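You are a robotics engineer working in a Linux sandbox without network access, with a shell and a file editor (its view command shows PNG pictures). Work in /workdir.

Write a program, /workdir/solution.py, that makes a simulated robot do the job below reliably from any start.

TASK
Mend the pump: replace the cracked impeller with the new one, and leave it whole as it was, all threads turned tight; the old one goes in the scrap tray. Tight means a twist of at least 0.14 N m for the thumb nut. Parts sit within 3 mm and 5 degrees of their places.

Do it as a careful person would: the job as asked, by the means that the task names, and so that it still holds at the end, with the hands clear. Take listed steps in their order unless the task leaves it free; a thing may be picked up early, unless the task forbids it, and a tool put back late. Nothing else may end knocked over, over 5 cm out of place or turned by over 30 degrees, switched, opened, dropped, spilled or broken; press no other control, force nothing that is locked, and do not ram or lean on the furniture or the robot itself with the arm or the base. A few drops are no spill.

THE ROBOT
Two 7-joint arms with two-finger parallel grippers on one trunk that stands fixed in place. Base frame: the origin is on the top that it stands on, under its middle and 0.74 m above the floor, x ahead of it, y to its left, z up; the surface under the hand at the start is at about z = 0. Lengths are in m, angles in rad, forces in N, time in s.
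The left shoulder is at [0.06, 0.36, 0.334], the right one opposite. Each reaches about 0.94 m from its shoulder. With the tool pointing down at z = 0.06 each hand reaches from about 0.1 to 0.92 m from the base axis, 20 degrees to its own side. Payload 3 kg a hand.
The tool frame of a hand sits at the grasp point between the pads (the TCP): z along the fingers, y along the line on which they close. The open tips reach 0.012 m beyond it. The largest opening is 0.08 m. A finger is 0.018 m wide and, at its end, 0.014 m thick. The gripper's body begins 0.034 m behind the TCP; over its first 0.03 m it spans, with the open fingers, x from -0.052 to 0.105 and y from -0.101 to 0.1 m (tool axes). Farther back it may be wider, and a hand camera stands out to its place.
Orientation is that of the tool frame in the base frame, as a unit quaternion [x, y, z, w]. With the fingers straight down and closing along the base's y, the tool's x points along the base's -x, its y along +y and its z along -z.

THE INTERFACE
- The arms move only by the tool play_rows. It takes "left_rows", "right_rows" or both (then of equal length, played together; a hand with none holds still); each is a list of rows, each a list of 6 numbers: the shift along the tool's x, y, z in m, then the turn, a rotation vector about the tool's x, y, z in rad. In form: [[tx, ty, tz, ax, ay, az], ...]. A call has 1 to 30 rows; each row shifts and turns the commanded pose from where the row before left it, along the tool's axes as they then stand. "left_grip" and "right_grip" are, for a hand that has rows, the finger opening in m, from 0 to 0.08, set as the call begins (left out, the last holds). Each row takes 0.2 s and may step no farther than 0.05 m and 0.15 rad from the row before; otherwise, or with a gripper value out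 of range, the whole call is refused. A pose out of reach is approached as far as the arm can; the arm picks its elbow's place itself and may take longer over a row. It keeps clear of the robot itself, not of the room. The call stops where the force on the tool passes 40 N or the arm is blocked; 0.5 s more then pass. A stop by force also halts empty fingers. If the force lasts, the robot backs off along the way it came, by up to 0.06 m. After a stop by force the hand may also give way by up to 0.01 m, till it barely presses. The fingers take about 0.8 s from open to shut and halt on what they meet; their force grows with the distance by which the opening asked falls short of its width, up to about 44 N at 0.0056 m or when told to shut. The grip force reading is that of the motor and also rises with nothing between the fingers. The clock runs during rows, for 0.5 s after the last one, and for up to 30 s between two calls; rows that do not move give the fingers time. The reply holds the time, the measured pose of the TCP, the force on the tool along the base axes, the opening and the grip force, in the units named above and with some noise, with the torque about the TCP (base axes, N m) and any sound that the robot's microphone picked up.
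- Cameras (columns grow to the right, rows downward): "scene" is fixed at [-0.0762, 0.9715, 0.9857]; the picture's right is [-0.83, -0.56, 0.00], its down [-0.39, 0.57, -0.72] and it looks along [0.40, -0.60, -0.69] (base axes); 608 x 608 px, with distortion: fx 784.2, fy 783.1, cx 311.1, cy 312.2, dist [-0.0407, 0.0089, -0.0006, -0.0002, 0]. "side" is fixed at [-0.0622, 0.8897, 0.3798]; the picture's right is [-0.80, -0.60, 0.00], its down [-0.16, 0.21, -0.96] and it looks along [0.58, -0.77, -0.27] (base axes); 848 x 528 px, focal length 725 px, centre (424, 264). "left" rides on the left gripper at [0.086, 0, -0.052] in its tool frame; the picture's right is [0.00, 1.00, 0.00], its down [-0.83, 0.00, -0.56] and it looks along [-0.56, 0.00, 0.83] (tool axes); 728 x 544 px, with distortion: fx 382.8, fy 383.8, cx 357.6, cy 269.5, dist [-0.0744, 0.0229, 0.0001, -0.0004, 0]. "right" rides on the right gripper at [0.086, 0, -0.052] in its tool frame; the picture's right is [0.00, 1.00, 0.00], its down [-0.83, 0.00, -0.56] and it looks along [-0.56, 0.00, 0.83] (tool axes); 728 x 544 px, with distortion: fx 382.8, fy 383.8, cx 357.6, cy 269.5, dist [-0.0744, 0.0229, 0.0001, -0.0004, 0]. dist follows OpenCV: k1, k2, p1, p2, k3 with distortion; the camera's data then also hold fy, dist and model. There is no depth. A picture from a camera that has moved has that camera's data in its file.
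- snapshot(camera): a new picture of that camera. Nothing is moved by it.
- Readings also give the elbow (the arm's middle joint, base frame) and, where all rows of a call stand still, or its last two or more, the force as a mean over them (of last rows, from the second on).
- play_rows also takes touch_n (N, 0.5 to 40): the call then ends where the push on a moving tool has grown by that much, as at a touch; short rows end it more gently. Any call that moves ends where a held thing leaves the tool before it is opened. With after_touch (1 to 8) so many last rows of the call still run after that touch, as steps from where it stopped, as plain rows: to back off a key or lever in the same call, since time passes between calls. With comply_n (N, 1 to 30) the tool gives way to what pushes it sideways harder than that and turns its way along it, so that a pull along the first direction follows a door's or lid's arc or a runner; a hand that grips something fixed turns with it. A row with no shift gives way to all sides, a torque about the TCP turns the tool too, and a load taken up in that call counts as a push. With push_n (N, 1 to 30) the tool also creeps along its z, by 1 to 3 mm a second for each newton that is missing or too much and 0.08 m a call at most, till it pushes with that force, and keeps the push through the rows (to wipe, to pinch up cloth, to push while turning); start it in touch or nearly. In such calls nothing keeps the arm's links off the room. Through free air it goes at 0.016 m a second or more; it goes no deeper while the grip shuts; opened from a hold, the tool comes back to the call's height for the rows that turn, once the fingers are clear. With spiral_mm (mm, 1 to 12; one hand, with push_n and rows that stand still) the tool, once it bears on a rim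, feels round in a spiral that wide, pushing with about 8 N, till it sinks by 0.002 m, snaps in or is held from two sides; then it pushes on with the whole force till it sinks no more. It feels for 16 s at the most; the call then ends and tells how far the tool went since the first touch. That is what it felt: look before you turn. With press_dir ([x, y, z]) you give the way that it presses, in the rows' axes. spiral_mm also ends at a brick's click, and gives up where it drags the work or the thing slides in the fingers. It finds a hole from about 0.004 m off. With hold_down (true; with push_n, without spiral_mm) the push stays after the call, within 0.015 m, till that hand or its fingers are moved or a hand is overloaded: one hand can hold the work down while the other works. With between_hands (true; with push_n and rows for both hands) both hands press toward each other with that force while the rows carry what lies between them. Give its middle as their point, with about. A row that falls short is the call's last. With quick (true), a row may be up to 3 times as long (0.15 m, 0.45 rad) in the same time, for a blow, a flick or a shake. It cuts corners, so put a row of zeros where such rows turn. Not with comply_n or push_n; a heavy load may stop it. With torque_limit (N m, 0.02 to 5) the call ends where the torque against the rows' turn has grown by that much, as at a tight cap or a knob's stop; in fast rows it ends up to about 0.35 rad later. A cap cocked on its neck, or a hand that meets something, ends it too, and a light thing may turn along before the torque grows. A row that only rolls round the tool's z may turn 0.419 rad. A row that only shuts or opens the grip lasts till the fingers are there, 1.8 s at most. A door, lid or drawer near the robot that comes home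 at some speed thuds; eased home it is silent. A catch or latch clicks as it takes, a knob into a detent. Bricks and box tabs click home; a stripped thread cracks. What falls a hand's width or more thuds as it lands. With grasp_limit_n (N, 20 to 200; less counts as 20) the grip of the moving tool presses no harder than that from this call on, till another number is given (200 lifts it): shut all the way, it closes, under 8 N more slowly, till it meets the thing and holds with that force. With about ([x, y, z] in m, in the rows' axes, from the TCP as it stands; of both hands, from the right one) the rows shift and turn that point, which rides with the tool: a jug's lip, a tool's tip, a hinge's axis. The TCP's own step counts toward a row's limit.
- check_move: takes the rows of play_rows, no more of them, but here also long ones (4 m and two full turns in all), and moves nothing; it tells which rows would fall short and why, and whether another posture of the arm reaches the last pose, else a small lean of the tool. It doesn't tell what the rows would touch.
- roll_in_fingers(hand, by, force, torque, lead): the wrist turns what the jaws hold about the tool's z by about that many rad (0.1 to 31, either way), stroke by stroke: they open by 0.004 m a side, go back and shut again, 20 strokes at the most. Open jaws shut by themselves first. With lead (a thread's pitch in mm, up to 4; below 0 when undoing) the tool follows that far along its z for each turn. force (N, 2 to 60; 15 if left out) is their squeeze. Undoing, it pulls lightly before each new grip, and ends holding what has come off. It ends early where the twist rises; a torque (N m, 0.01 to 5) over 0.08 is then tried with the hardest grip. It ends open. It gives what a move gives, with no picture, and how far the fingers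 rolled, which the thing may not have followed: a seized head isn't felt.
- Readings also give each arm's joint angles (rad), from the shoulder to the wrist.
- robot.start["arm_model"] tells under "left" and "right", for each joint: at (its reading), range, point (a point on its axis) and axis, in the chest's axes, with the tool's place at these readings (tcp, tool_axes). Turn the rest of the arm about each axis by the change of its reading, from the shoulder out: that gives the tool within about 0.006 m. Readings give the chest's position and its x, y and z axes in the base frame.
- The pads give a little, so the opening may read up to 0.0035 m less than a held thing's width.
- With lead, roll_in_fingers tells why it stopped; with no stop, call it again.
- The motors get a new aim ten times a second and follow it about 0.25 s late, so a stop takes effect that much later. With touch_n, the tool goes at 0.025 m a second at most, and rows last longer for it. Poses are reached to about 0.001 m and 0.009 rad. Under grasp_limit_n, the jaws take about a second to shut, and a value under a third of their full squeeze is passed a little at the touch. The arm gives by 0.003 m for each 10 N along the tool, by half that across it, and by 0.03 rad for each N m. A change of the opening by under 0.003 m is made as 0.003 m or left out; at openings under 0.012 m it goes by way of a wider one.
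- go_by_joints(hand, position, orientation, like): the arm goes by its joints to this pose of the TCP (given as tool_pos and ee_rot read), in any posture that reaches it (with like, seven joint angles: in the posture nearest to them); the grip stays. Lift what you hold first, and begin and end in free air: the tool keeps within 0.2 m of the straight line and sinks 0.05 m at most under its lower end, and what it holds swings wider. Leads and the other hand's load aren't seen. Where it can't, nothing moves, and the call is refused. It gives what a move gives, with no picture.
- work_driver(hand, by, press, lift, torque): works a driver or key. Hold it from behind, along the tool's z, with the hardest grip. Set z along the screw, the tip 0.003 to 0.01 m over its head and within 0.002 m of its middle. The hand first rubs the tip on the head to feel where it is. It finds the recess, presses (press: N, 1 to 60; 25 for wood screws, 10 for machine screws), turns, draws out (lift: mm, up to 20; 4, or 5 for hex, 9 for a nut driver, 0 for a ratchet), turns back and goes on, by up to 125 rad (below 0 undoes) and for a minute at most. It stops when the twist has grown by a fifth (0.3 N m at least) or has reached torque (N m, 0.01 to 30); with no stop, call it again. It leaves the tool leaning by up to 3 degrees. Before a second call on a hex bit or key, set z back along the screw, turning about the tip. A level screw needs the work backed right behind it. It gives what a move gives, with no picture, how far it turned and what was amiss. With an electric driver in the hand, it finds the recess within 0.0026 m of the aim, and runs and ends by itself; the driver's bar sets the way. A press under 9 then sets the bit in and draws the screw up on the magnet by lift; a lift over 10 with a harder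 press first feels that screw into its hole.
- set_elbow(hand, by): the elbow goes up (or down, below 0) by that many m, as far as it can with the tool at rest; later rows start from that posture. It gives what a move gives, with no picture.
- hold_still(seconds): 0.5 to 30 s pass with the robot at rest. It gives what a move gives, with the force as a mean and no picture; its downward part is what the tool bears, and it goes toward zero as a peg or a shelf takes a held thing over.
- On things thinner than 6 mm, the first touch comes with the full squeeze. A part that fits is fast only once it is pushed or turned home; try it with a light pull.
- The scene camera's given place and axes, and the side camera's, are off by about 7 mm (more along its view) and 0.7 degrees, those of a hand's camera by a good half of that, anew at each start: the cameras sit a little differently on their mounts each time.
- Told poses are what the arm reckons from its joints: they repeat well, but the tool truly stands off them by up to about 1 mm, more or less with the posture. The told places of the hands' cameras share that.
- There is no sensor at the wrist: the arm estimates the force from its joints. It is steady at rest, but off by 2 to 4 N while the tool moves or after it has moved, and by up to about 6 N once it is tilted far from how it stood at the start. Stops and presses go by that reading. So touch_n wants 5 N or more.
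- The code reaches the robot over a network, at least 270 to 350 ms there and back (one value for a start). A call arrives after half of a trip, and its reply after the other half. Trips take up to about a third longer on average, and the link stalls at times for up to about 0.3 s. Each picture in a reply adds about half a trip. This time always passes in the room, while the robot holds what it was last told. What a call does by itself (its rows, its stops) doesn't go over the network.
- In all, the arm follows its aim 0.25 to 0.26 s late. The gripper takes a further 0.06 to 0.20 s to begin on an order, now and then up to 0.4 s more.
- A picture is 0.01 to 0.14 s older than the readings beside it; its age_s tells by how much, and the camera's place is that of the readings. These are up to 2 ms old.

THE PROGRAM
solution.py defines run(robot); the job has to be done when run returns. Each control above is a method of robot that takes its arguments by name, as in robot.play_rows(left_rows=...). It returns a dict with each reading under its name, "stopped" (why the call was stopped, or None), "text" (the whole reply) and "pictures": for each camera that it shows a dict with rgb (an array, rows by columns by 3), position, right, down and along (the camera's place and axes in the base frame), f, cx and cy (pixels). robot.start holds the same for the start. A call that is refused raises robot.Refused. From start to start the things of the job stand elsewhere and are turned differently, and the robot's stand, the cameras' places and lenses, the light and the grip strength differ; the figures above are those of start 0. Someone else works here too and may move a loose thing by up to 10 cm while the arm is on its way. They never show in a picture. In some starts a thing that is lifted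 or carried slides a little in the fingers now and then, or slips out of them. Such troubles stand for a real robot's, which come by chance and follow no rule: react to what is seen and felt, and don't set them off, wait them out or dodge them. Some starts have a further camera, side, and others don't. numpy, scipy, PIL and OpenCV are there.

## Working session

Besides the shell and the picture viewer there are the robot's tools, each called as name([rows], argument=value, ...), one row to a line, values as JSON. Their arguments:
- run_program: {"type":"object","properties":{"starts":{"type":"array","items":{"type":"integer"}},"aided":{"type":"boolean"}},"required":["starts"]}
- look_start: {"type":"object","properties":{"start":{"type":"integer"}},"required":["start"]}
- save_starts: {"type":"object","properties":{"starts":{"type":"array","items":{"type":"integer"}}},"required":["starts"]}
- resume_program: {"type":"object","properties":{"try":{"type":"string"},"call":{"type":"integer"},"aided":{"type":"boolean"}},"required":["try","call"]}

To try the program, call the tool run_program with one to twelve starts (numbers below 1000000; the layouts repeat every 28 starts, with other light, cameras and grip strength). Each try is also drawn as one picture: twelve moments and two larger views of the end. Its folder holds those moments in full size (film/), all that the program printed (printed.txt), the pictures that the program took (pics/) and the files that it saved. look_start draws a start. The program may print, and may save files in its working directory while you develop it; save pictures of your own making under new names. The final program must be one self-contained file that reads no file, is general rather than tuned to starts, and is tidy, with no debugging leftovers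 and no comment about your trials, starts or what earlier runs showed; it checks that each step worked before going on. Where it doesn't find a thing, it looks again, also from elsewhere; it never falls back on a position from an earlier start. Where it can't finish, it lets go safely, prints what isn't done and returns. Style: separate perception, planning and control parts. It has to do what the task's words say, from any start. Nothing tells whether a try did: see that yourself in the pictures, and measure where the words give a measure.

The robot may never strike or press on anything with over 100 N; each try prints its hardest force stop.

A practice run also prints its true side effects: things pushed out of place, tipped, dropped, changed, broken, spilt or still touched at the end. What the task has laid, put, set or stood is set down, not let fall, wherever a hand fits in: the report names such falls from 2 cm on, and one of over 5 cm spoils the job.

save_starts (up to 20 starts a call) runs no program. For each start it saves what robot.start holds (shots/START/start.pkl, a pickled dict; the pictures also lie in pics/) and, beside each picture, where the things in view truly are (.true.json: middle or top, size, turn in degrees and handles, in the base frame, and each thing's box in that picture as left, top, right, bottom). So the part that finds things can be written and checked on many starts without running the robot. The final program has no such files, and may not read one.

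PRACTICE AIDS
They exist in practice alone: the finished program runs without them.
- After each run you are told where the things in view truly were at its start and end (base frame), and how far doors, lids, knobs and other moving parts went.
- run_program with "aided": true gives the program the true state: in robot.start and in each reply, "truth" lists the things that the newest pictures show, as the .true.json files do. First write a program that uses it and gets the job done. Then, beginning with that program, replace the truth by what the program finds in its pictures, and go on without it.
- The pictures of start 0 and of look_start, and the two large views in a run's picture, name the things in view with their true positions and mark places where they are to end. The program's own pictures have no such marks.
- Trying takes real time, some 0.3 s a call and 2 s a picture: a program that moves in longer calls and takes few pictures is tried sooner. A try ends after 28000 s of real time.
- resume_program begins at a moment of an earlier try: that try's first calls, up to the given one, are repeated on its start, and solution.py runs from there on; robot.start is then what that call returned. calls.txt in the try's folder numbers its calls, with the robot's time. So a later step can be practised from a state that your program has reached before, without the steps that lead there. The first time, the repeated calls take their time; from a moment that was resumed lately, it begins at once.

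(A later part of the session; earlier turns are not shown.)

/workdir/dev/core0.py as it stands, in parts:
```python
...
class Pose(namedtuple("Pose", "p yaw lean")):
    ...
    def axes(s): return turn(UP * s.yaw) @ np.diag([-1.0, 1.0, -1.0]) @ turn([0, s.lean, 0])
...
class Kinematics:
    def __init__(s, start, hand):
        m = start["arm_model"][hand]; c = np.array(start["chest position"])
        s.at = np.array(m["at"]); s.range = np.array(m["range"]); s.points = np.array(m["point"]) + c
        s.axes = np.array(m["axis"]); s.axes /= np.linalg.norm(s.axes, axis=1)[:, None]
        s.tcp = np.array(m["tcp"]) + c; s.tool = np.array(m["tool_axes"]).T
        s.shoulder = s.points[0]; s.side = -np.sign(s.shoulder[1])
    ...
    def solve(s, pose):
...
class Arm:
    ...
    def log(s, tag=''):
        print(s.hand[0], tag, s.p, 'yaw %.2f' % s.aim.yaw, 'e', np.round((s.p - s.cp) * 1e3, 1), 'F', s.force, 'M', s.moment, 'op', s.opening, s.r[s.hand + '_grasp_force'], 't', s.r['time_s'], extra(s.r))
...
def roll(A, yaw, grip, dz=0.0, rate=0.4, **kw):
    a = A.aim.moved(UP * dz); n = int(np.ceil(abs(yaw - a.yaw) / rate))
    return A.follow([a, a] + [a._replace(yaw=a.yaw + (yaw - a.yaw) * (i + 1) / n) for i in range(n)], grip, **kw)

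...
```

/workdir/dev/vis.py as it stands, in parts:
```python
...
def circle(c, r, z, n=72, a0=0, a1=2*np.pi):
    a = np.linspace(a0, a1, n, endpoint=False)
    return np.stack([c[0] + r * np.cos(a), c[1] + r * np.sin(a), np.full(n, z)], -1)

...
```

```bash
cd /workdir
mkdir -p old; cp -r src old/src_v0
cat > src/10_head.py <<'E'
"""Mend the drain pump: open it, swap the cracked impeller for the new one, and close it tight."""
from collections import namedtuple

import cv2
import numpy as np

# ======================================================================================================================
# Geometry
# ======================================================================================================================

UP = np.array([0.0, 0.0, 1.0])


def wrap(angle, period=2 * np.pi):
    return (angle + period / 2) % period - period / 2


def level(angle):
    """The level unit vector (or vectors) of that bearing."""
    return np.stack([np.cos(angle), np.sin(angle), np.zeros_like(angle, dtype=float)], -1)


def rotation(vector):
    return cv2.Rodrigues(np.asarray(vector, float))[0]


def rotation_vector(matrix):
    return cv2.Rodrigues(matrix)[0].ravel()


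def apart(a, b):
    """The distance seen from above."""
    return np.linalg.norm(np.asarray(a)[..., :2] - np.asarray(b)[..., :2], axis=-1)


def at_height(point, z):
    return np.array([point[0], point[1], z])


class Frame(namedtuple("Frame", "p axes")):
    """A place with an orientation. A thing's frame lies in the middle of its foot, with z up along its axis."""

    @property
    def yaw(self):
        return np.arctan2(self.axes[1, 0] - self.axes[0, 1], self.axes[0, 0] + self.axes[1, 1])

    @property
    def tilt(self):
        return np.arccos(np.clip(self.axes[2, 2], -1, 1))

    def point(self, local):
        return self.p + np.asarray(local, float) @ self.axes.T

    def local(self, point):
        return (point - self.p) @ self.axes

    def carry(self, inner):
        """The frame that stands at inner as seen from this one."""
        return Frame(self.point(inner.p), self.axes @ inner.axes)

    def relative(self, other):
        """The other frame as seen from this one."""
        return Frame(self.local(other.p), self.axes.T @ other.axes)

    def nudged(self, values, basis):
        """Shifted along the axes of basis and turned about them."""
        return basis.carry(Frame(values[:3], rotation(values[3:6]))).carry(basis.relative(self))


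def upright(p, yaw=0.0):
    return Frame(np.array(p, float), rotation(UP * yaw))


def cylinder(radius, low, high, centre=np.zeros(3), count=24):
    """The corners of an upright cylinder."""
    rim = centre + radius * level(np.linspace(0, 2 * np.pi, count, endpoint=False))
    return np.vstack([rim + UP * low, rim + UP * high])


def lattice(xs, ys, zs):
    return np.stack(np.meshgrid(xs, ys, zs), -1).reshape(-1, 3).astype(float)


# ======================================================================================================================
# The things of the job (m, rad)
# ======================================================================================================================

PLATE_SIZE, PLATE_TOP = np.array([0.1904, 0.1403]), 0.0087
TRAY_SIZE, TRAY_FLOOR, TRAY_RIM = np.array([0.15, 0.12]), 0.004, 0.020
LEAFLET_WIDTH, LEAFLET_DEPTH, LEAFLET_HEIGHT, LEAFLET_SLOPE = 0.42, 0.193, 0.265, 1.0

STUD_ANGLES = np.radians([90, 210, 330])            # from the outlet's direction
STUDS = 0.046 * level(STUD_ANGLES)
STUD_TOP, THREAD_TOP, NUT_SEAT, PITCH = 0.093, 0.090, 0.084, 0.001
SHAFT_TOP, IMPELLER_SEAT, HOUSING_SEAT = 0.068, 0.057, 0.054

# pieces: convex bodies. marks: level circles that show on it, as (middle, radius, sign of the step in brightness going
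# outward). turns: how many ways round it looks the same (0 for any). grip: the TCP's height over its foot when it is
# held. width: what the fingers read then. opening: how far they open for it.
Part = namedtuple("Part", "name colour pieces marks turns radius height grip width opening")

NUT = Part("thumb nut", "dark", [cylinder(0.0096, 0.001, 0.014)], [(UP * 0.014, 0.0032, 1)],
           turns=0, radius=0.010, height=0.014, grip=0.015, width=0.0183, opening=0.028)
NEW_IMPELLER = Part("new impeller", "pale",
                    [cylinder(0.007, 0, 0.021), lattice([-0.022, 0.022], [-0.00125, 0.00125], [0, 0.012]),
                     lattice([-0.00125, 0.00125], [-0.022, 0.022], [0, 0.012])], [(UP * 0.021, 0.0066, 0)],
                    turns=4, radius=0.022, height=0.021, grip=0.0252, width=0.0127, opening=0.026)
OLD_IMPELLER = NEW_IMPELLER._replace(name="cracked impeller", colour="tan")
HOUSING = Part("housing", "grey",
               [cylinder(0.0345, 0, 0.030, count=40), cylinder(0.0158, 0.030, 0.054),
                cylinder(0.0105, 0.030, 0.064)[:, ::-1] + UP * 0.015, *(cylinder(0.0075, 0, 0.030, s) for s in STUDS)],
               [(UP * 0.054, 0.0128, 1), *((s + UP * 0.030, 0.0035, 1) for s in STUDS)],
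               turns=1, radius=0.064, height=0.054, grip=0.047, width=0.0314, opening=0.046)


def fingers(opening):
    """The two fingers as convex bodies in the tool frame."""
    tip = lattice([-0.009, 0.009], [0.0, 0.015], [-0.012, 0.012])
    stem = np.vstack([lattice([-0.010, 0.010], [0.007, 0.017], [-0.010]),
                      lattice([-0.014, 0.014], [0.020, 0.044], [-0.036])])
    return [(piece + [0, opening / 2, 0]) * [1, side, 1] for piece in (tip, stem) for side in (1, -1)]
E
cat > src/20_camera.py <<'E'


# ======================================================================================================================
# Perception
# ======================================================================================================================

class View:
    """One picture of a hand camera, with the geometry that ties it to the base frame."""

    def __init__(self, picture, tool, opening, mount=np.zeros(6), gains=np.ones(3)):
        u, _, vt = np.linalg.svd(np.array([picture["right"], picture["down"], picture["along"]], float).T)
        self.told = Frame(np.array(picture["position"], float), u @ vt)
        self.camera = self.told.nudged(mount, self.told)
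        self.tool = tool
        self.focal = np.array([picture["f"], picture.get("fy", picture["f"])], float)
        self.centre = np.array([picture["cx"], picture["cy"]], float)
        self.distortion = np.array(picture.get("dist", np.zeros(5)), float)
        self.rgb = cv2.GaussianBlur(np.asarray(picture["rgb"], np.float32), (0, 0), 0.7)
        self.cues = colour_cues(self.rgb * gains.astype(np.float32))
        self.cues["seen"] = np.float32(1 - cv2.dilate(self.draw(fingers(opening), tool), np.ones((5, 5), np.uint8)))

    def project(self, points):
        local = self.camera.local(points)
        depth = np.maximum(local[..., 2], 1e-3)
        x, y = np.clip(local[..., 0] / depth, -3, 3), np.clip(local[..., 1] / depth, -3, 3)
        k1, k2, p1, p2, k3 = self.distortion
        r2 = x * x + y * y
        near = np.minimum(r2, 2.0)
        gain = 1 + near * (k1 + near * (k2 + near * k3))
        return np.stack([x * gain + 2 * p1 * x * y + p2 * (r2 + 2 * x * x),
                         y * gain + 2 * p2 * x * y + p1 * (r2 + 2 * y * y)], -1) * self.focal + self.centre

    def draw(self, pieces, frame):
        """The mask of the pixels that these bodies would cover."""
        mask = np.zeros(self.rgb.shape[:2], np.uint8)
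        for piece in pieces:
            cv2.fillConvexPoly(mask, cv2.convexHull(np.int32(self.project(frame.point(piece)) * 16)), 1, shift=4)
        return mask

    def sample(self, cue, pixels):
        """The cue's values at a two-dimensional array of pixels; zero outside the picture."""
        return sample(self.cues[cue], pixels)

    def at(self, cue, points):
        return self.sample(cue, self.project(points)[None])[0]


def sample(image, pixels):
    pixels = pixels.astype(np.float32)
    return cv2.remap(image, pixels[..., 0], pixels[..., 1], cv2.INTER_LINEAR)


def colour_gains(picture):
    """Channel gains that give the table, which fills most of an overview, its usual hue."""
    rgb = cv2.GaussianBlur(np.asarray(picture["rgb"], np.float32), (0, 0), 1.0)[::4, ::4].reshape(-1, 3) + 6
    hues = np.log(rgb[:, [0, 2]] / rgb[:, [1]])
    usual = table = np.array([0.23, -0.27])
    for width in (0.18, 0.14, 0.1, 0.1, 0.07, 0.07):
        table = np.median(hues[np.linalg.norm(hues - table, axis=1) < width], 0)
    return np.exp(np.insert(usual - table, 1, 0.0))


def colour_cues(rgb):
    """Masks of the colours that matter, and the pictures in which edges are traced."""
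    r, g, b = np.moveaxis(cv2.GaussianBlur(rgb, (0, 0), 0.8) + 6, 2, 0)
    red, blue = np.log(r / g), np.log(b / g)
    light = np.log(rgb.mean(2) + 12)
    wood = (red > 0.09) & (red < 0.42) & (blue < -0.10) & (blue > -0.55) & (red + blue < 0.14)
    grey = (red > -0.045) & (red < 0.13) & (blue > -0.2) & (blue < 0.12)
    usual = np.median(light[wood] if wood.any() else light)
    masks = {
        "wood": wood,
        "grey": grey,
        "dark": (red < 0.15) & (np.abs(blue) < 0.2) & (light < usual - 0.15) & ((red > -0.045) | (light < usual - 0.9)),
        "pale": (np.abs(red) < 0.16) & (np.abs(blue) < 0.22) & (light > usual - 0.15),
        "tan": (red > 0.15) & (red < 0.6) & (blue < -0.36) & (red + blue < 0.1),
        "teal": (red < -0.045) & (blue > -0.13) & (blue < 0.16),
        "blue": (blue > 0.2) & (red < 0.0),
        "red": (red + blue > 0.24) & (red > 0.2),
        "yellow": (blue < -0.5) & (red + blue < -0.35),
    }
    cues = {name: np.float32(mask) for name, mask in masks.items()}
    cues.update(light=light, colour=np.log(rgb + 12),
                greenish=2 * (rgb[..., 1] - rgb[..., 0]) / (rgb[..., 1] + rgb[..., 0] + 24))
    return cues


# A piece of outline in a thing's own frame: points on it, its direction there, a direction that leads outward, the cue
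# that steps there, the sign of that step going outward (0 for any change), and the colour that lies beyond, if known.
Edge = namedtuple("Edge", "points along outward cue sign beyond", defaults=[None])
Fit = namedtuple("Fit", "frame support")


def round_edge(centre, radius, sign):
    angles = np.linspace(0, 2 * np.pi, int(np.clip(radius * 5000, 24, 64)), endpoint=False)
    return Edge(centre + radius * level(angles), level(angles + np.pi / 2), level(angles),
                "light" if sign else "colour", sign)


def normals_of(edge, frame, view):
    """An edge's pixels and its outward normals there."""
    pixels, along, outward = (view.project(frame.point(edge.points + 1e-3 * way))
                              for way in (0.0, edge.along, edge.outward))
    normals = (along - pixels)[:, ::-1] * [1, -1]
    normals *= np.sign((normals * (outward - pixels)).sum(1, keepdims=True))
    return pixels, normals / (np.linalg.norm(normals, axis=1, keepdims=True) + 1e-9)


def silhouette(pieces, frame, view):
    """The outline that these bodies together show to the camera."""
    rows = []
    for piece in pieces:
        hull = piece[cv2.convexHull(np.float32(view.project(frame.point(piece))), returnPoints=False)[:, 0]]
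        for a, b in zip(hull, np.roll(hull, -1, 0)):
            length = np.linalg.norm(b - a)
            count = int(np.ceil(length / 0.002))
            for share in (np.arange(count) + 0.5) / count:
                point = a + (b - a) * share
                rows.append([point, (b - a) / length, (point - piece.mean(0)) * 50])
    edge = Edge(*np.swapaxes(rows, 0, 1), "colour", 0)
    pixels, normals = normals_of(edge, frame, view)
    outer = sample(view.draw(pieces, frame), (pixels + 3 * normals)[None])[0] == 0
    return Edge(edge.points[outer], edge.along[outer], edge.outward[outer], "colour", 0)


def trace(edge, frame, view, reach):
    """Look for the step along each normal. Returns where it lies, the normals, which were found and which in sight."""
    pixels, normals = normals_of(edge, frame, view)
    offsets = np.arange(-reach - 1.0, reach + 1.01, 0.25)
    profile = view.sample(edge.cue, pixels[:, None] + normals[:, None] * offsets[:, None])
    step, offsets = profile[:, 6:] - profile[:, :-6], offsets[3:-3]
    step = step * edge.sign if edge.sign else np.sqrt((step ** 2).mean(2))
    peaks = (step[:, 1:-1] >= step[:, :-2]) & (step[:, 1:-1] > step[:, 2:])
    best = (step[:, 1:-1] * peaks * np.exp(-(offsets[1:-1] / reach) ** 2)).argmax(1) + 1
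    rows = np.arange(len(best))
    before, peak, after = step[rows, best - 1], step[rows, best], step[rows, best + 1]
    shift = offsets[best] + 0.125 * (before - after) / np.minimum(before - 2 * peak + after, -1e-6)
    in_sight = view.sample("seen", pixels[:, None] + normals[:, None] * [[-2], [2]]).min(1) > 0.99
    found = in_sight & peaks[rows, best - 1] & (peak > 0.04)
    pixels = pixels + normals * np.where(found, shift, 0)[:, None]
    found &= view.sample("seen", pixels[None])[0] > 0.99
    if edge.beyond:
        found &= view.sample(edge.beyond, (pixels + 4 * normals)[None])[0] > 0.5
    return pixels, normals, found, in_sight


def fit_values(views, outline, arrange, start, spread, reaches):
    """Fit values so that a thing's outline lies on the edges in the views; spread is how far from zero they may be.
    arrange(values, view) gives the thing's frame. Returns them and the share of the outline that the edges bear out."""
    values, support = np.array(start, float), 0.0
    for reach in reaches:
        traced = []
        for view in views:
            frame = arrange(values, view)
            parts = [(e.points, *trace(e, frame, view, reach)) for e in outline(frame, view) if len(e.points)]
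            traced.append([np.concatenate(column) for column in zip(*parts)])

        def misses(trial):
            rows = []
            for each, (points, pixels, normals, found, _) in zip(views, traced):
                placed = arrange(trial, each).point(points)
                rows.append(((each.project(placed) - pixels) * normals).sum(1)[found])
            return np.concatenate(rows)

        miss = misses(values)
        slopes = np.stack([(misses(values + nudge) - miss) / 1e-5 for nudge in np.eye(len(values)) * 1e-5], 1)
        change = np.zeros(len(values))
        for scale in np.array([1, 0.6, 0.4, 0.3, 0.3]) * reach:
            weighted = slopes.T / (1 + ((miss + slopes @ change) / scale) ** 2) ** 2 / 4
            change = np.linalg.solve(weighted @ slopes + np.diag(spread ** -2.0),
                                     -weighted @ miss - values / spread ** 2)
        values += change
        support = (np.abs(misses(values)) < 1.0).sum() / max(sum(t[4].sum() for t in traced), 30)
    return values, support


def fit_frame(views, outline, frame, spread, reaches, basis=None):
    """Fit a thing's frame; spread is how far off it may be along and about the axes of basis."""
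    basis = basis or upright(frame.p)
    values, support = fit_values(views, outline, lambda v, view: frame.nudged(v, basis), np.zeros(6), spread, reaches)
    return Fit(frame.nudged(values, basis), support)


class Grid:
    """A level map of the table, onto which views are laid."""

    def __init__(self, centre, half, cell):
        self.cell = cell
        xs, ys = (np.arange(c - half, c + half, cell) for c in centre[:2])
        self.points = np.stack([*np.meshgrid(xs, ys, indexing="ij"), np.zeros((len(xs), len(ys)))], -1)

    def lay(self, views, cues, height):
        """Maps of the cues in a level plane; each cell is taken from the nearest view that sees it."""
        maps, nearest = np.zeros((len(cues), *self.points.shape[:2]), np.float32), np.inf
        for view in views:
            pixels = view.project(self.points + UP * height)
            distance = np.where(view.sample("seen", pixels) > 0.99, apart(self.points, view.camera.p), np.inf)
            maps = np.where(distance < nearest, [view.sample(cue, pixels) for cue in cues], maps)
            nearest = np.minimum(nearest, distance)
        return maps

    def score(self, terms, half, yaw=0.0):
        """How well a pattern fits at each cell. A term is a map and a stencil, which is a function of x and y in the
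        thing's frame; it scores the map's mean under the stencil."""
        span = np.arange(-int(half / self.cell), int(half / self.cell) + 1) * self.cell
        x, y = np.meshgrid(span, span, indexing="ij")
        x, y = x * np.cos(yaw) + y * np.sin(yaw), y * np.cos(yaw) - x * np.sin(yaw)
        kernels = [np.float32(stencil(x, y)) for _, stencil in terms]
        return sum(cv2.filter2D(image, -1, kernel / kernel.sum(), borderType=cv2.BORDER_CONSTANT)
                   for (image, _), kernel in zip(terms, kernels))

    def match(self, terms, half, yaws, allowed):
        """The place where a pattern fits best, with its score."""
        scores = np.array([np.where(allowed, self.score(terms, half, yaw), -np.inf) for yaw in yaws])
        turn, *cell = np.unravel_index(scores.argmax(), scores.shape)
        return Fit(upright(self.points[tuple(cell)], yaws[turn]), float(scores.max()))


def band(size, inner, outer):
    """The stencil of a strip along a rectangle's border, from inner to outer (outward counts as positive)."""
    def stencil(x, y):
        outside = np.maximum(np.abs(x) - size[0] / 2, np.abs(y) - size[1] / 2)
        return (outside >= inner) & (outside <= outer)
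    return stencil


def ring(inner, outer):
    return lambda x, y: (np.hypot(x, y) >= inner) & (np.hypot(x, y) <= outer)


def strip(near, far, inner, outer):
    """The stencil from near to far along x, and from inner to outer on both sides of it."""
    return lambda x, y: (x >= near) & (x <= far) & (np.abs(y) >= inner) & (np.abs(y) <= outer)
E
cat > src/30_pump.py <<'E'


def search_rectangle(views, colour, size, height, near, within):
    """The rough place of a coloured rectangle on the table, or None."""
    best, yaws = Fit(upright(near), 0.0), np.radians(np.arange(0, 180, 5))
    for half, cell in ((within, 0.005), (0.012, 0.0015)):
        grid = Grid(best.frame.p, half + 0.14, cell)
        own, wood = grid.lay(views, (colour, "wood"), height)
        terms = [(own - wood, band(size, -0.018, -0.001)), (wood - own, band(size, 0.001, 0.016)),
                 (-wood, band(size, -1, 0))]
        best = grid.match(terms, 0.14, yaws, apart(grid.points, best.frame.p) < half)
        yaws = best.frame.yaw + np.radians(np.arange(-4, 4.1, 1))
    return best.frame if best.support > 0.9 else None


def search_tray(views, colour, near, within):
    return search_rectangle(views, colour, TRAY_SIZE, TRAY_RIM * 0.7, near, within)


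def search_pump(views, near, within):
    """The rough place of the pump, or None. Its yellow coil tells which way round it stands."""
    plate = search_rectangle(views, "teal", PLATE_SIZE, PLATE_TOP / 2, near, within)
    if plate is None:
        return None
    coil = lattice([-0.05, -0.04], np.linspace(-0.025, 0.025, 6), [0.02, 0.03, 0.04])
    return max((plate, upright(plate.p, plate.yaw + np.pi)),
               key=lambda pump: sum(view.at("yellow", pump.point(coil)).mean() for view in views))


def search_leaflet(views, pump):
    """The middle of the foot of the leaflet's face, which stands behind the pump with x away from it, or None."""
    grid = Grid(pump.p + [0.2, 0, 0], 0.55, 0.005)
    wood, pale = grid.lay(views, ("wood", "pale"), 0.0)
    half = LEAFLET_WIDTH / 2
    terms = [(pale - wood, strip(0.003, 0.03, 0, half)), (wood - pale, strip(-0.02, -0.002, 0, half)),
             (0.4 * (wood - pale), strip(-0.005, 0.015, half + 0.005, half + 0.03))]
    allowed = (grid.points[..., 0] > pump.p[0] + 0.06) & (apart(grid.points, pump.p) < 0.42)
    best = grid.match(terms, half + 0.04, np.radians(np.arange(-16, 17, 2)), allowed)
    return best.frame if best.support > 0.9 else None


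def search_cloth(views, pump):
    """Points that cover the yellow cloth beside the work."""
    grid = Grid(pump.p, 0.8, 0.02)
    yellow, = grid.lay(views, ("yellow",), 0.03)
    thick = cv2.morphologyEx(np.uint8(yellow > 0.5), cv2.MORPH_OPEN, np.ones((3, 3), np.uint8)) > 0
    return grid.points[thick & (apart(grid.points, pump.p) > 0.15)]


def bare_table(views, centre):
    """Points of a grid on the table, and how far the bare wood reaches around each."""
    grid = Grid(centre, 0.45, 0.005)
    wood = np.max([grid.lay([view], ("wood",), 0.0)[0] for view in views], 0)
    room = cv2.distanceTransform(cv2.medianBlur(np.uint8(wood > 0.5), 3), cv2.DIST_L2, 5) * grid.cell
    return grid.points[::2, ::2].reshape(-1, 3), room[::2, ::2].ravel()


def plate_edges(pump, view):
    """The jig plate's silhouette: its lower edge on the sides that face the camera, else its upper edge."""
    eye, edges = pump.local(view.camera.p), []
    for axis, sign in ((0, 1), (0, -1), (1, 1), (1, -1)):
        outward, along = np.eye(3)[axis] * sign, np.eye(3)[1 - axis]
        height = 0.0 if sign * eye[axis] > PLATE_SIZE[axis] / 2 else PLATE_TOP
        shares = np.linspace(-0.44, 0.44, 24)[:, None]
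        points = outward * PLATE_SIZE[axis] / 2 + along * shares * PLATE_SIZE[1 - axis] + UP * height
        edges.append(Edge(points, along, outward, "greenish", -1, "wood"))
    return edges


def pump_outline(circles):
    return lambda pump, view: plate_edges(pump, view) + [round_edge(*each) for each in circles]


INLET_CIRCLES = [(UP * (HOUSING_SEAT + HOUSING.height), HOUSING.marks[0][1], 1)]
NUT_CIRCLES = [(stud + UP * (NUT_SEAT + NUT.height), NUT.marks[0][1], 1) for stud in STUDS]
STANDING = np.array([0.01, 0.01, 1e-6, 1e-6, 1e-6, 0.1])


def calibrate(views, pump, doubt):
    """Fit the camera's mount and the closed pump's place, known to within doubt, to views from several sides."""
    def arrange(trial, view):
        view.camera = view.told.nudged(trial[6:], view.told)
        return pump.nudged(trial, pump)

    spread = np.r_[STANDING * doubt / 0.01, np.full(3, 0.004), np.full(3, 0.008)]
    values, _ = fit_values(views, plate_edges, arrange, np.zeros(12), spread, (24, 16, 8, 4))
    values, support = fit_values(views, pump_outline(INLET_CIRCLES + NUT_CIRCLES), arrange, values, spread,
                                 (8, 5, 3, 2, 2))
    return Fit(pump.nudged(values, pump), support), values[6:]


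def refine_pump(view, pump, closed):
    """The pump's exact place from one near view, or None if it isn't where it was."""
    rough = fit_frame([view], plate_edges, pump, STANDING, (12, 6, 3)).frame
    fit = fit_frame([view], pump_outline(INLET_CIRCLES if closed else []), rough, STANDING, (3, 2, 2))
    return fit.frame if fit.support > 0.35 else None


def part_outline(part):
    def outline(frame, view):
        facing = frame.local(view.camera.p)[2] > part.height
        return [silhouette(part.pieces, frame, view)] + [round_edge(*mark) for mark in part.marks if facing]
    return outline


def overlap(view, part, frame):
    """How much more of the part's colour lies within its silhouette than just around it: 1 for a perfect match."""
    mask = view.draw(part.pieces, frame)
    left, top, width, height = cv2.boundingRect(mask)
    rim = 1 + int(0.004 * view.focal[0] / np.linalg.norm(frame.p - view.camera.p))
    window = np.s_[max(top - rim, 0):top + height + rim, max(left - rim, 0):left + width + rim]
    mask, own, seen = mask[window], view.cues[part.colour][window], view.cues["seen"][window]
    inside, around = mask * seen, (cv2.dilate(mask, np.ones((2 * rim + 1,) * 2, np.uint8)) - mask) * seen
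    return float((own * inside).sum() / max(inside.sum(), 0.6 * mask.sum(), 1) - (own * around).sum() / (around.sum() + 1))


def climb(score, frame, step, spin):
    """Slide and turn a frame on the level, in ever smaller steps, while that raises its score."""
    best = Fit(frame, score(frame))
    moves = [sign * np.eye(6)[axis] * size for axis, size in ((0, step), (1, step), (5, spin)) if size for sign in (1, -1)]
    for scale in (1, 0.5, 0.25):
        for _ in range(8):
            tries = [best.frame.nudged(move * scale, upright(best.frame.p)) for move in moves]
            better = max((Fit(each, score(each)) for each in tries), key=lambda fit: fit.support)
            if better.support <= best.support:
                break
            best = better
    return best


def search_part(view, part, near, within, floor):
    """Fits of the likeliest places of a loose part, best first; floor(point) is the height of what lies there."""
    grid, size = Grid(near, within + 0.08, 0.002), part.radius * 0.6
    own, = grid.lay([view], (part.colour,), floor(near) + part.height / 2)
    blobs = grid.score([(own, ring(0, size)), (-own, ring(part.radius * 1.3, part.radius * 1.3 + 0.01))], 0.1)
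    blobs[apart(grid.points, near) > within] = 0
    fits = []
    while len(fits) < 6 and blobs.max() > 0.15:
        spot = grid.points[np.unravel_index(blobs.argmax(), blobs.shape)]
        blobs[apart(grid.points, spot) < part.radius * 1.5] = 0
        yaws = np.arange(0, 2 * np.pi / part.turns, 0.26) if part.turns else [0.0]
        start = max((upright(at_height(spot, floor(spot)), yaw) for yaw in yaws), key=lambda f: overlap(view, part, f))
        fits.append(climb(lambda frame: overlap(view, part, frame), start, 0.003, 0.12 if part.turns else 0))
    return sorted(fits, key=lambda fit: -fit.support)


def refine_part(view, part, frame):
    """The exact place of a part that stands about there."""
    return fit_frame([view], part_outline(part), frame, STANDING * [0.3, 0.3, 1, 1, 1, 1 if part.turns else 1e-5],
                     (5, 3, 2, 2))


def refine_held(view, part, hold):
    """The frame, as seen from the tool, of a part that was gripped at hold and may have slid down or swung since."""
    spread = np.array([0.0006, 0.0003, 0.002, 0.01, 0.04, 0.02 if part.turns else 1e-6])
    gripped = view.tool.carry(hold)
    fits = [fit_frame([view], part_outline(part), gripped._replace(p=gripped.p - UP * slide), spread, (4, 3, 2, 2),
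                      view.tool) for slide in np.arange(0, 0.013, 0.002)]
    best = max(fits, key=lambda fit: fit.support)
    return Fit(view.tool.relative(best.frame), best.support)
E
cat > dev/util.py <<'E'
import pickle,glob,time,sys
for f in sorted(glob.glob('/workdir/src/[1-5]*.py')): exec(open(f).read())
np.set_printoptions(precision=4,suppress=True,linewidth=200)
def load(f): return pickle.load(open(f,'rb'))
def mk(d,mount=None,gains=None):
    if isinstance(d,str): d=load(d)
    return View(d['pic'],Frame(d['p'],d['R']),d['opening'],d.get('mount',np.zeros(6)) if mount is None else mount,d.get('gains',np.ones(3)) if gains is None else gains)
def tr(d,name):
    return [(t['centre'],t['yaw'],t['tilt']) for t in d['truth'] or [] if t['name']==name and 'centre' in t]
def draw(view,P,k=2,col=(0,255,0),gamma=0.7,around=None,half=110):
    im=cv2.resize(np.uint8(255*(np.clip(view.rgb,0,255)/255)**gamma),None,fx=k,fy=k,interpolation=cv2.INTER_CUBIC)
    for u in view.project(np.vstack(P)): cv2.circle(im,tuple(int(a) for a in np.round((u+0.5)*k-0.5)),1,col,-1)
    if around is not None:
        u=np.clip(view.project(around).astype(int),half,[728-half,544-half]); im=im[k*(u[1]-half):k*(u[1]+half),k*(u[0]-half):k*(u[0]+half)]
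    return im[::-1,::-1]
def pts(outline,frame,view): return [frame.point(e.points) for e in outline(frame,view)]
def save(im): cv2.imwrite('/workdir/pics/a.png',np.ascontiguousarray(im[:,:,::-1]))
def sheet(ims,nc):
    ims=list(ims)
    while len(ims)%nc: ims.append(ims[0]*0)
    save(np.vstack([np.hstack(ims[i:i+nc]) for i in range(0,len(ims),nc)]))
E
cat > dev/p1.py <<'E'
exec(open('/workdir/dev/util.py').read())
vals,g=load('dev/cal0R.pkl'); m=vals[3:]
ims=[]
for f,part,name in [('012_start0/h_parked',HOUSING,'pump housing'),('011_start0/nut0_parked',NUT,'thumb nut'),('013_start0/o_parked',OLD_IMPELLER,'cracked impeller'),('012_start0/bare1',NEW_IMPELLER,'new impeller')]:
    d=load(f'runs/{f}.pkl'); t0=time.time(); v=mk(d,m,g); t1=time.time()
    T=min(tr(d,name),key=lambda t:apart(t[0],d['p']))
    fits=search_part(v,part,np.array(T[0])+[0.02,0.01,0],0.1,lambda p:0.004 if part.turns==4 else 0.0); t2=time.time()
    r=refine_part(v,part,fits[0].frame)
    print(f,T,[(x.frame.p,round(x.support,2)) for x in fits[:3]],'->',r.frame.p,np.degrees(r.frame.yaw),r.support,'%.2f %.2f %.2f'%(t1-t0,t2-t1,time.time()-t2))
    ims.append(draw(v,pts(part_outline(part),r.frame,v)+[v.tool.point(silhouette(fingers(d['opening']),v.tool,v).points)],k=2,around=r.frame.p+UP*0.02,half=200))
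sheet(ims,2)
E
python dev/p1.py
```

```text
012_start0/h_parked ([0.201, -0.082, 0.027], -135.0, 0) [(array([ 0.2   , -0.0697,  0.    ]), 0.8)] -> [ 0.1998 -0.0698  0.    ] 104.23992771548248 0.5370843989769821 0.07 0.06 0.05
011_start0/nut0_parked ([0.299, -0.06, 0.007], 153.0, 0) [(array([ 0.3005, -0.058 ,  0.    ]), 0.68), (array([0.283 , 0.0298, 0.    ]), 0.12), (array([0.282 , 0.0268, 0.    ]), 0.12)] -> [ 0.298  -0.0608 -0.    ] -2.119228557933326e-11 0.7674418604651163 0.05 0.04 0.01
013_start0/o_parked ([0.361, -0.18, 0.015], 121.0, 0) [(array([ 0.3605, -0.1807,  0.004 ]), 0.79)] -> [ 0.3598 -0.1804  0.004 ] 30.61325181248692 0.7867647058823529 0.03 0.02 0.02
012_start0/bare1 ([0.351, 0.391, 0.015], -109.0, 0) [(array([0.3518, 0.3908, 0.004 ]), 0.7), (array([0.3803, 0.3225, 0.004 ]), 0.48), (array([0.42 , 0.42 , 0.004]), 0.09)] -> [0.3517 0.3897 0.004 ] 71.70824592603128 0.7407407407407407 0.02 0.10 0.02
```

View /workdir/pics/a.png

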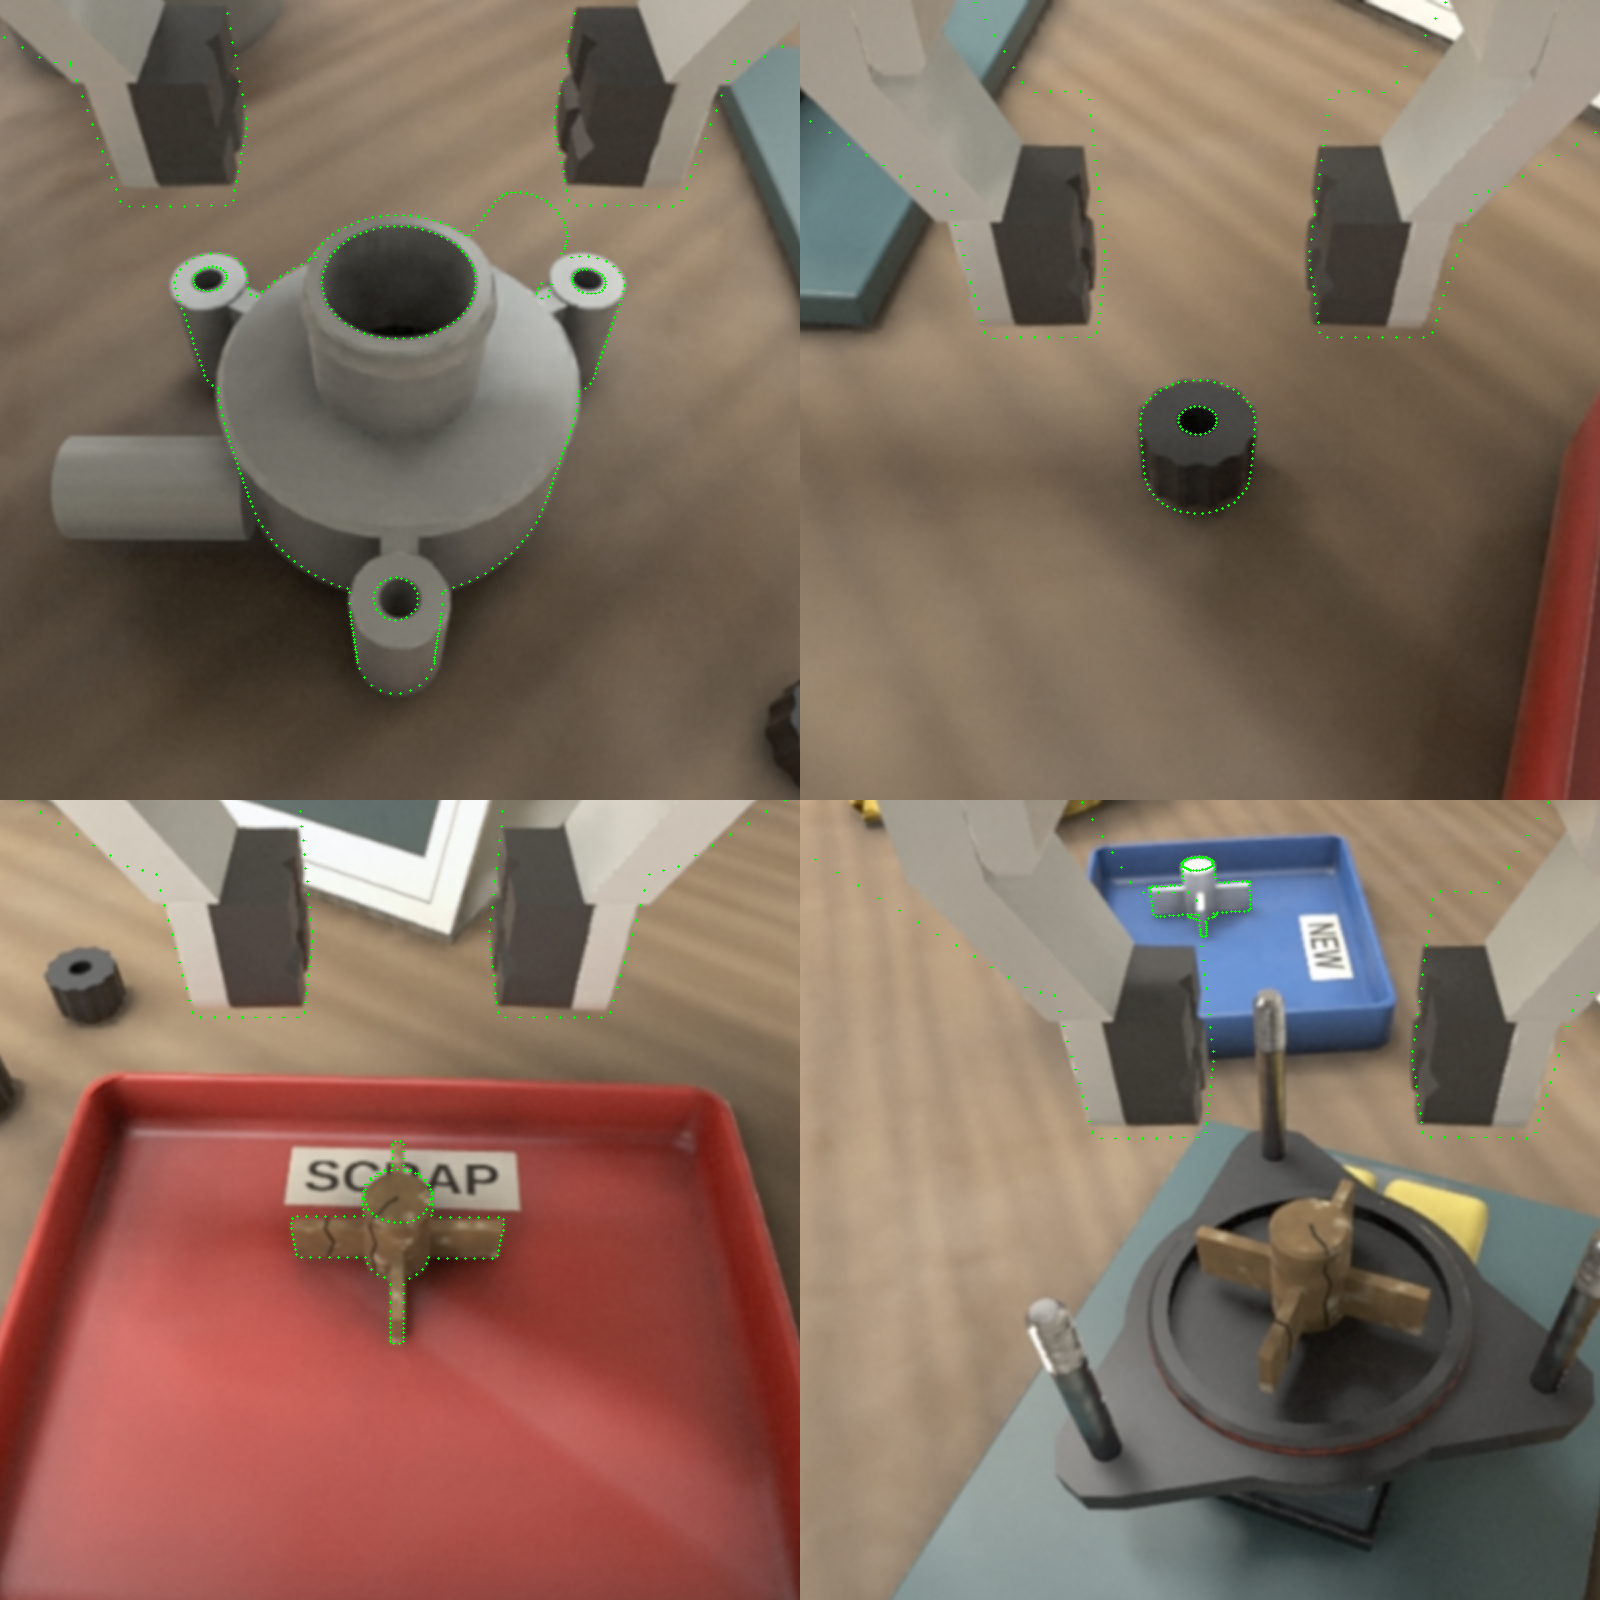

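```bash
cd /workdir; cat > dev/p2.py <<'E'
exec(open('/workdir/dev/util.py').read())
from scipy.optimize import minimize
vals,g=load('dev/cal0R.pkl'); m=vals[3:]
pump=upright([vals[0],vals[1],0.054],vals[2])
data=[('012_start0/h_parked',upright([0.1998,-0.0698,0],np.radians(-135.7))),('012_start0/h_above',pump),('012_start0/first',pump),('012_start0/bare3',upright([0.1998,-0.0698,0],np.radians(-135.7))),('011_start0/nut0_above',pump),('011_start0/nut1_above',pump),('011_start0/nut2_above',pump)]
views=[mk(f'runs/{f}.pkl',m,g) for f,_ in data]
def model(p):
    br,oy,oz,orad,ox,bo,ho,ir=p
    return HOUSING._replace(pieces=[cylinder(br,0,0.030,count=40),cylinder(ir,0.03,0.0535),cylinder(orad,0.025,ox)[:,::-1]+[0,oy,oz],*(cylinder(bo,0,0.03,s) for s in STUDS)],marks=[(UP*0.054,0.0128,1),*((s+UP*0.03,ho,1) for s in STUDS)])
p=np.array([0.0345,0.015,0.015,0.0095,0.064,0.0075,0.0033,0.016])
frames=[f for _,f in data]
def cost(p,reach):
    part=model(p); c=[]
    for v,f in zip(views,frames):
        for e in part_outline(part)(f,v):
            px,n,found,s=trace(e,f,v,reach); d=((v.project(f.point(e.points))-px)*n).sum(1)
            c.append(np.where(found,np.minimum(np.abs(d),reach/2),reach/2)[s])
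    return np.concatenate(c).mean()
best=min(((cost(np.r_[p[0],oy,oz,p[3:]],6),oy,oz) for oy in np.arange(0.006,0.026,0.002) for oz in (0.011,0.013,0.015,0.017,0.019))); print(best); p[1:3]=best[1:]
for it,(reach,st) in enumerate([(6,1e-3),(4,5e-4),(3,2e-4),(3,1e-4)]):
    frames=[refine_part(v,model(p),f).frame for v,f in zip(views,frames)]
    for rep in range(2):
      for i in range(len(p)):
        cs=[cost(p+np.eye(len(p))[i]*st*k,reach) for k in (-1,0,1)]; p[i]+=st*(np.argmin(cs)-1)
    print(p,cost(p,3))
for v,f in zip(views,frames): r=refine_part(v,model(p),f); print(r.frame.p,np.degrees(r.frame.yaw),r.support)
sheet([draw(v,pts(part_outline(model(p)),f,v),k=2,around=f.p+UP*0.02,half=170) for v,f in list(zip(views,frames))[:4]],2)
E
python dev/p2.py
```

```text
(np.float64(1.549814178938722), np.float64(0.018000000000000002), 0.015)
[0.0345 0.018  0.016  0.0095 0.064  0.0085 0.0033 0.017 ] 0.9593659138631698
[0.035  0.018  0.016  0.0095 0.064  0.008  0.0033 0.0165] 0.7645381379422203
[0.035  0.0184 0.0162 0.0097 0.0638 0.008  0.0033 0.0163] 0.6437743467767159
[0.035  0.0184 0.0162 0.0098 0.0637 0.0081 0.0033 0.0162] 0.6371764852469308
[ 0.1997 -0.0698  0.    ] -135.00355763378312 0.8713968957871396
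[0.284  0.1289 0.054 ] -134.7873889744439 0.8418708240534521
[0.2836 0.1288 0.054 ] -134.6331413126013 0.8076109936575053
[ 0.1982 -0.071   0.    ] -134.6994263953729 0.7357723577235772
[0.2842 0.1294 0.054 ] -134.40386280518175 0.821917808219178
[0.2836 0.1288 0.054 ] -134.21624110582002 0.5131578947368421
[0.2853 0.1295 0.054 ] -134.78540225847237 0.6686868686868687
```

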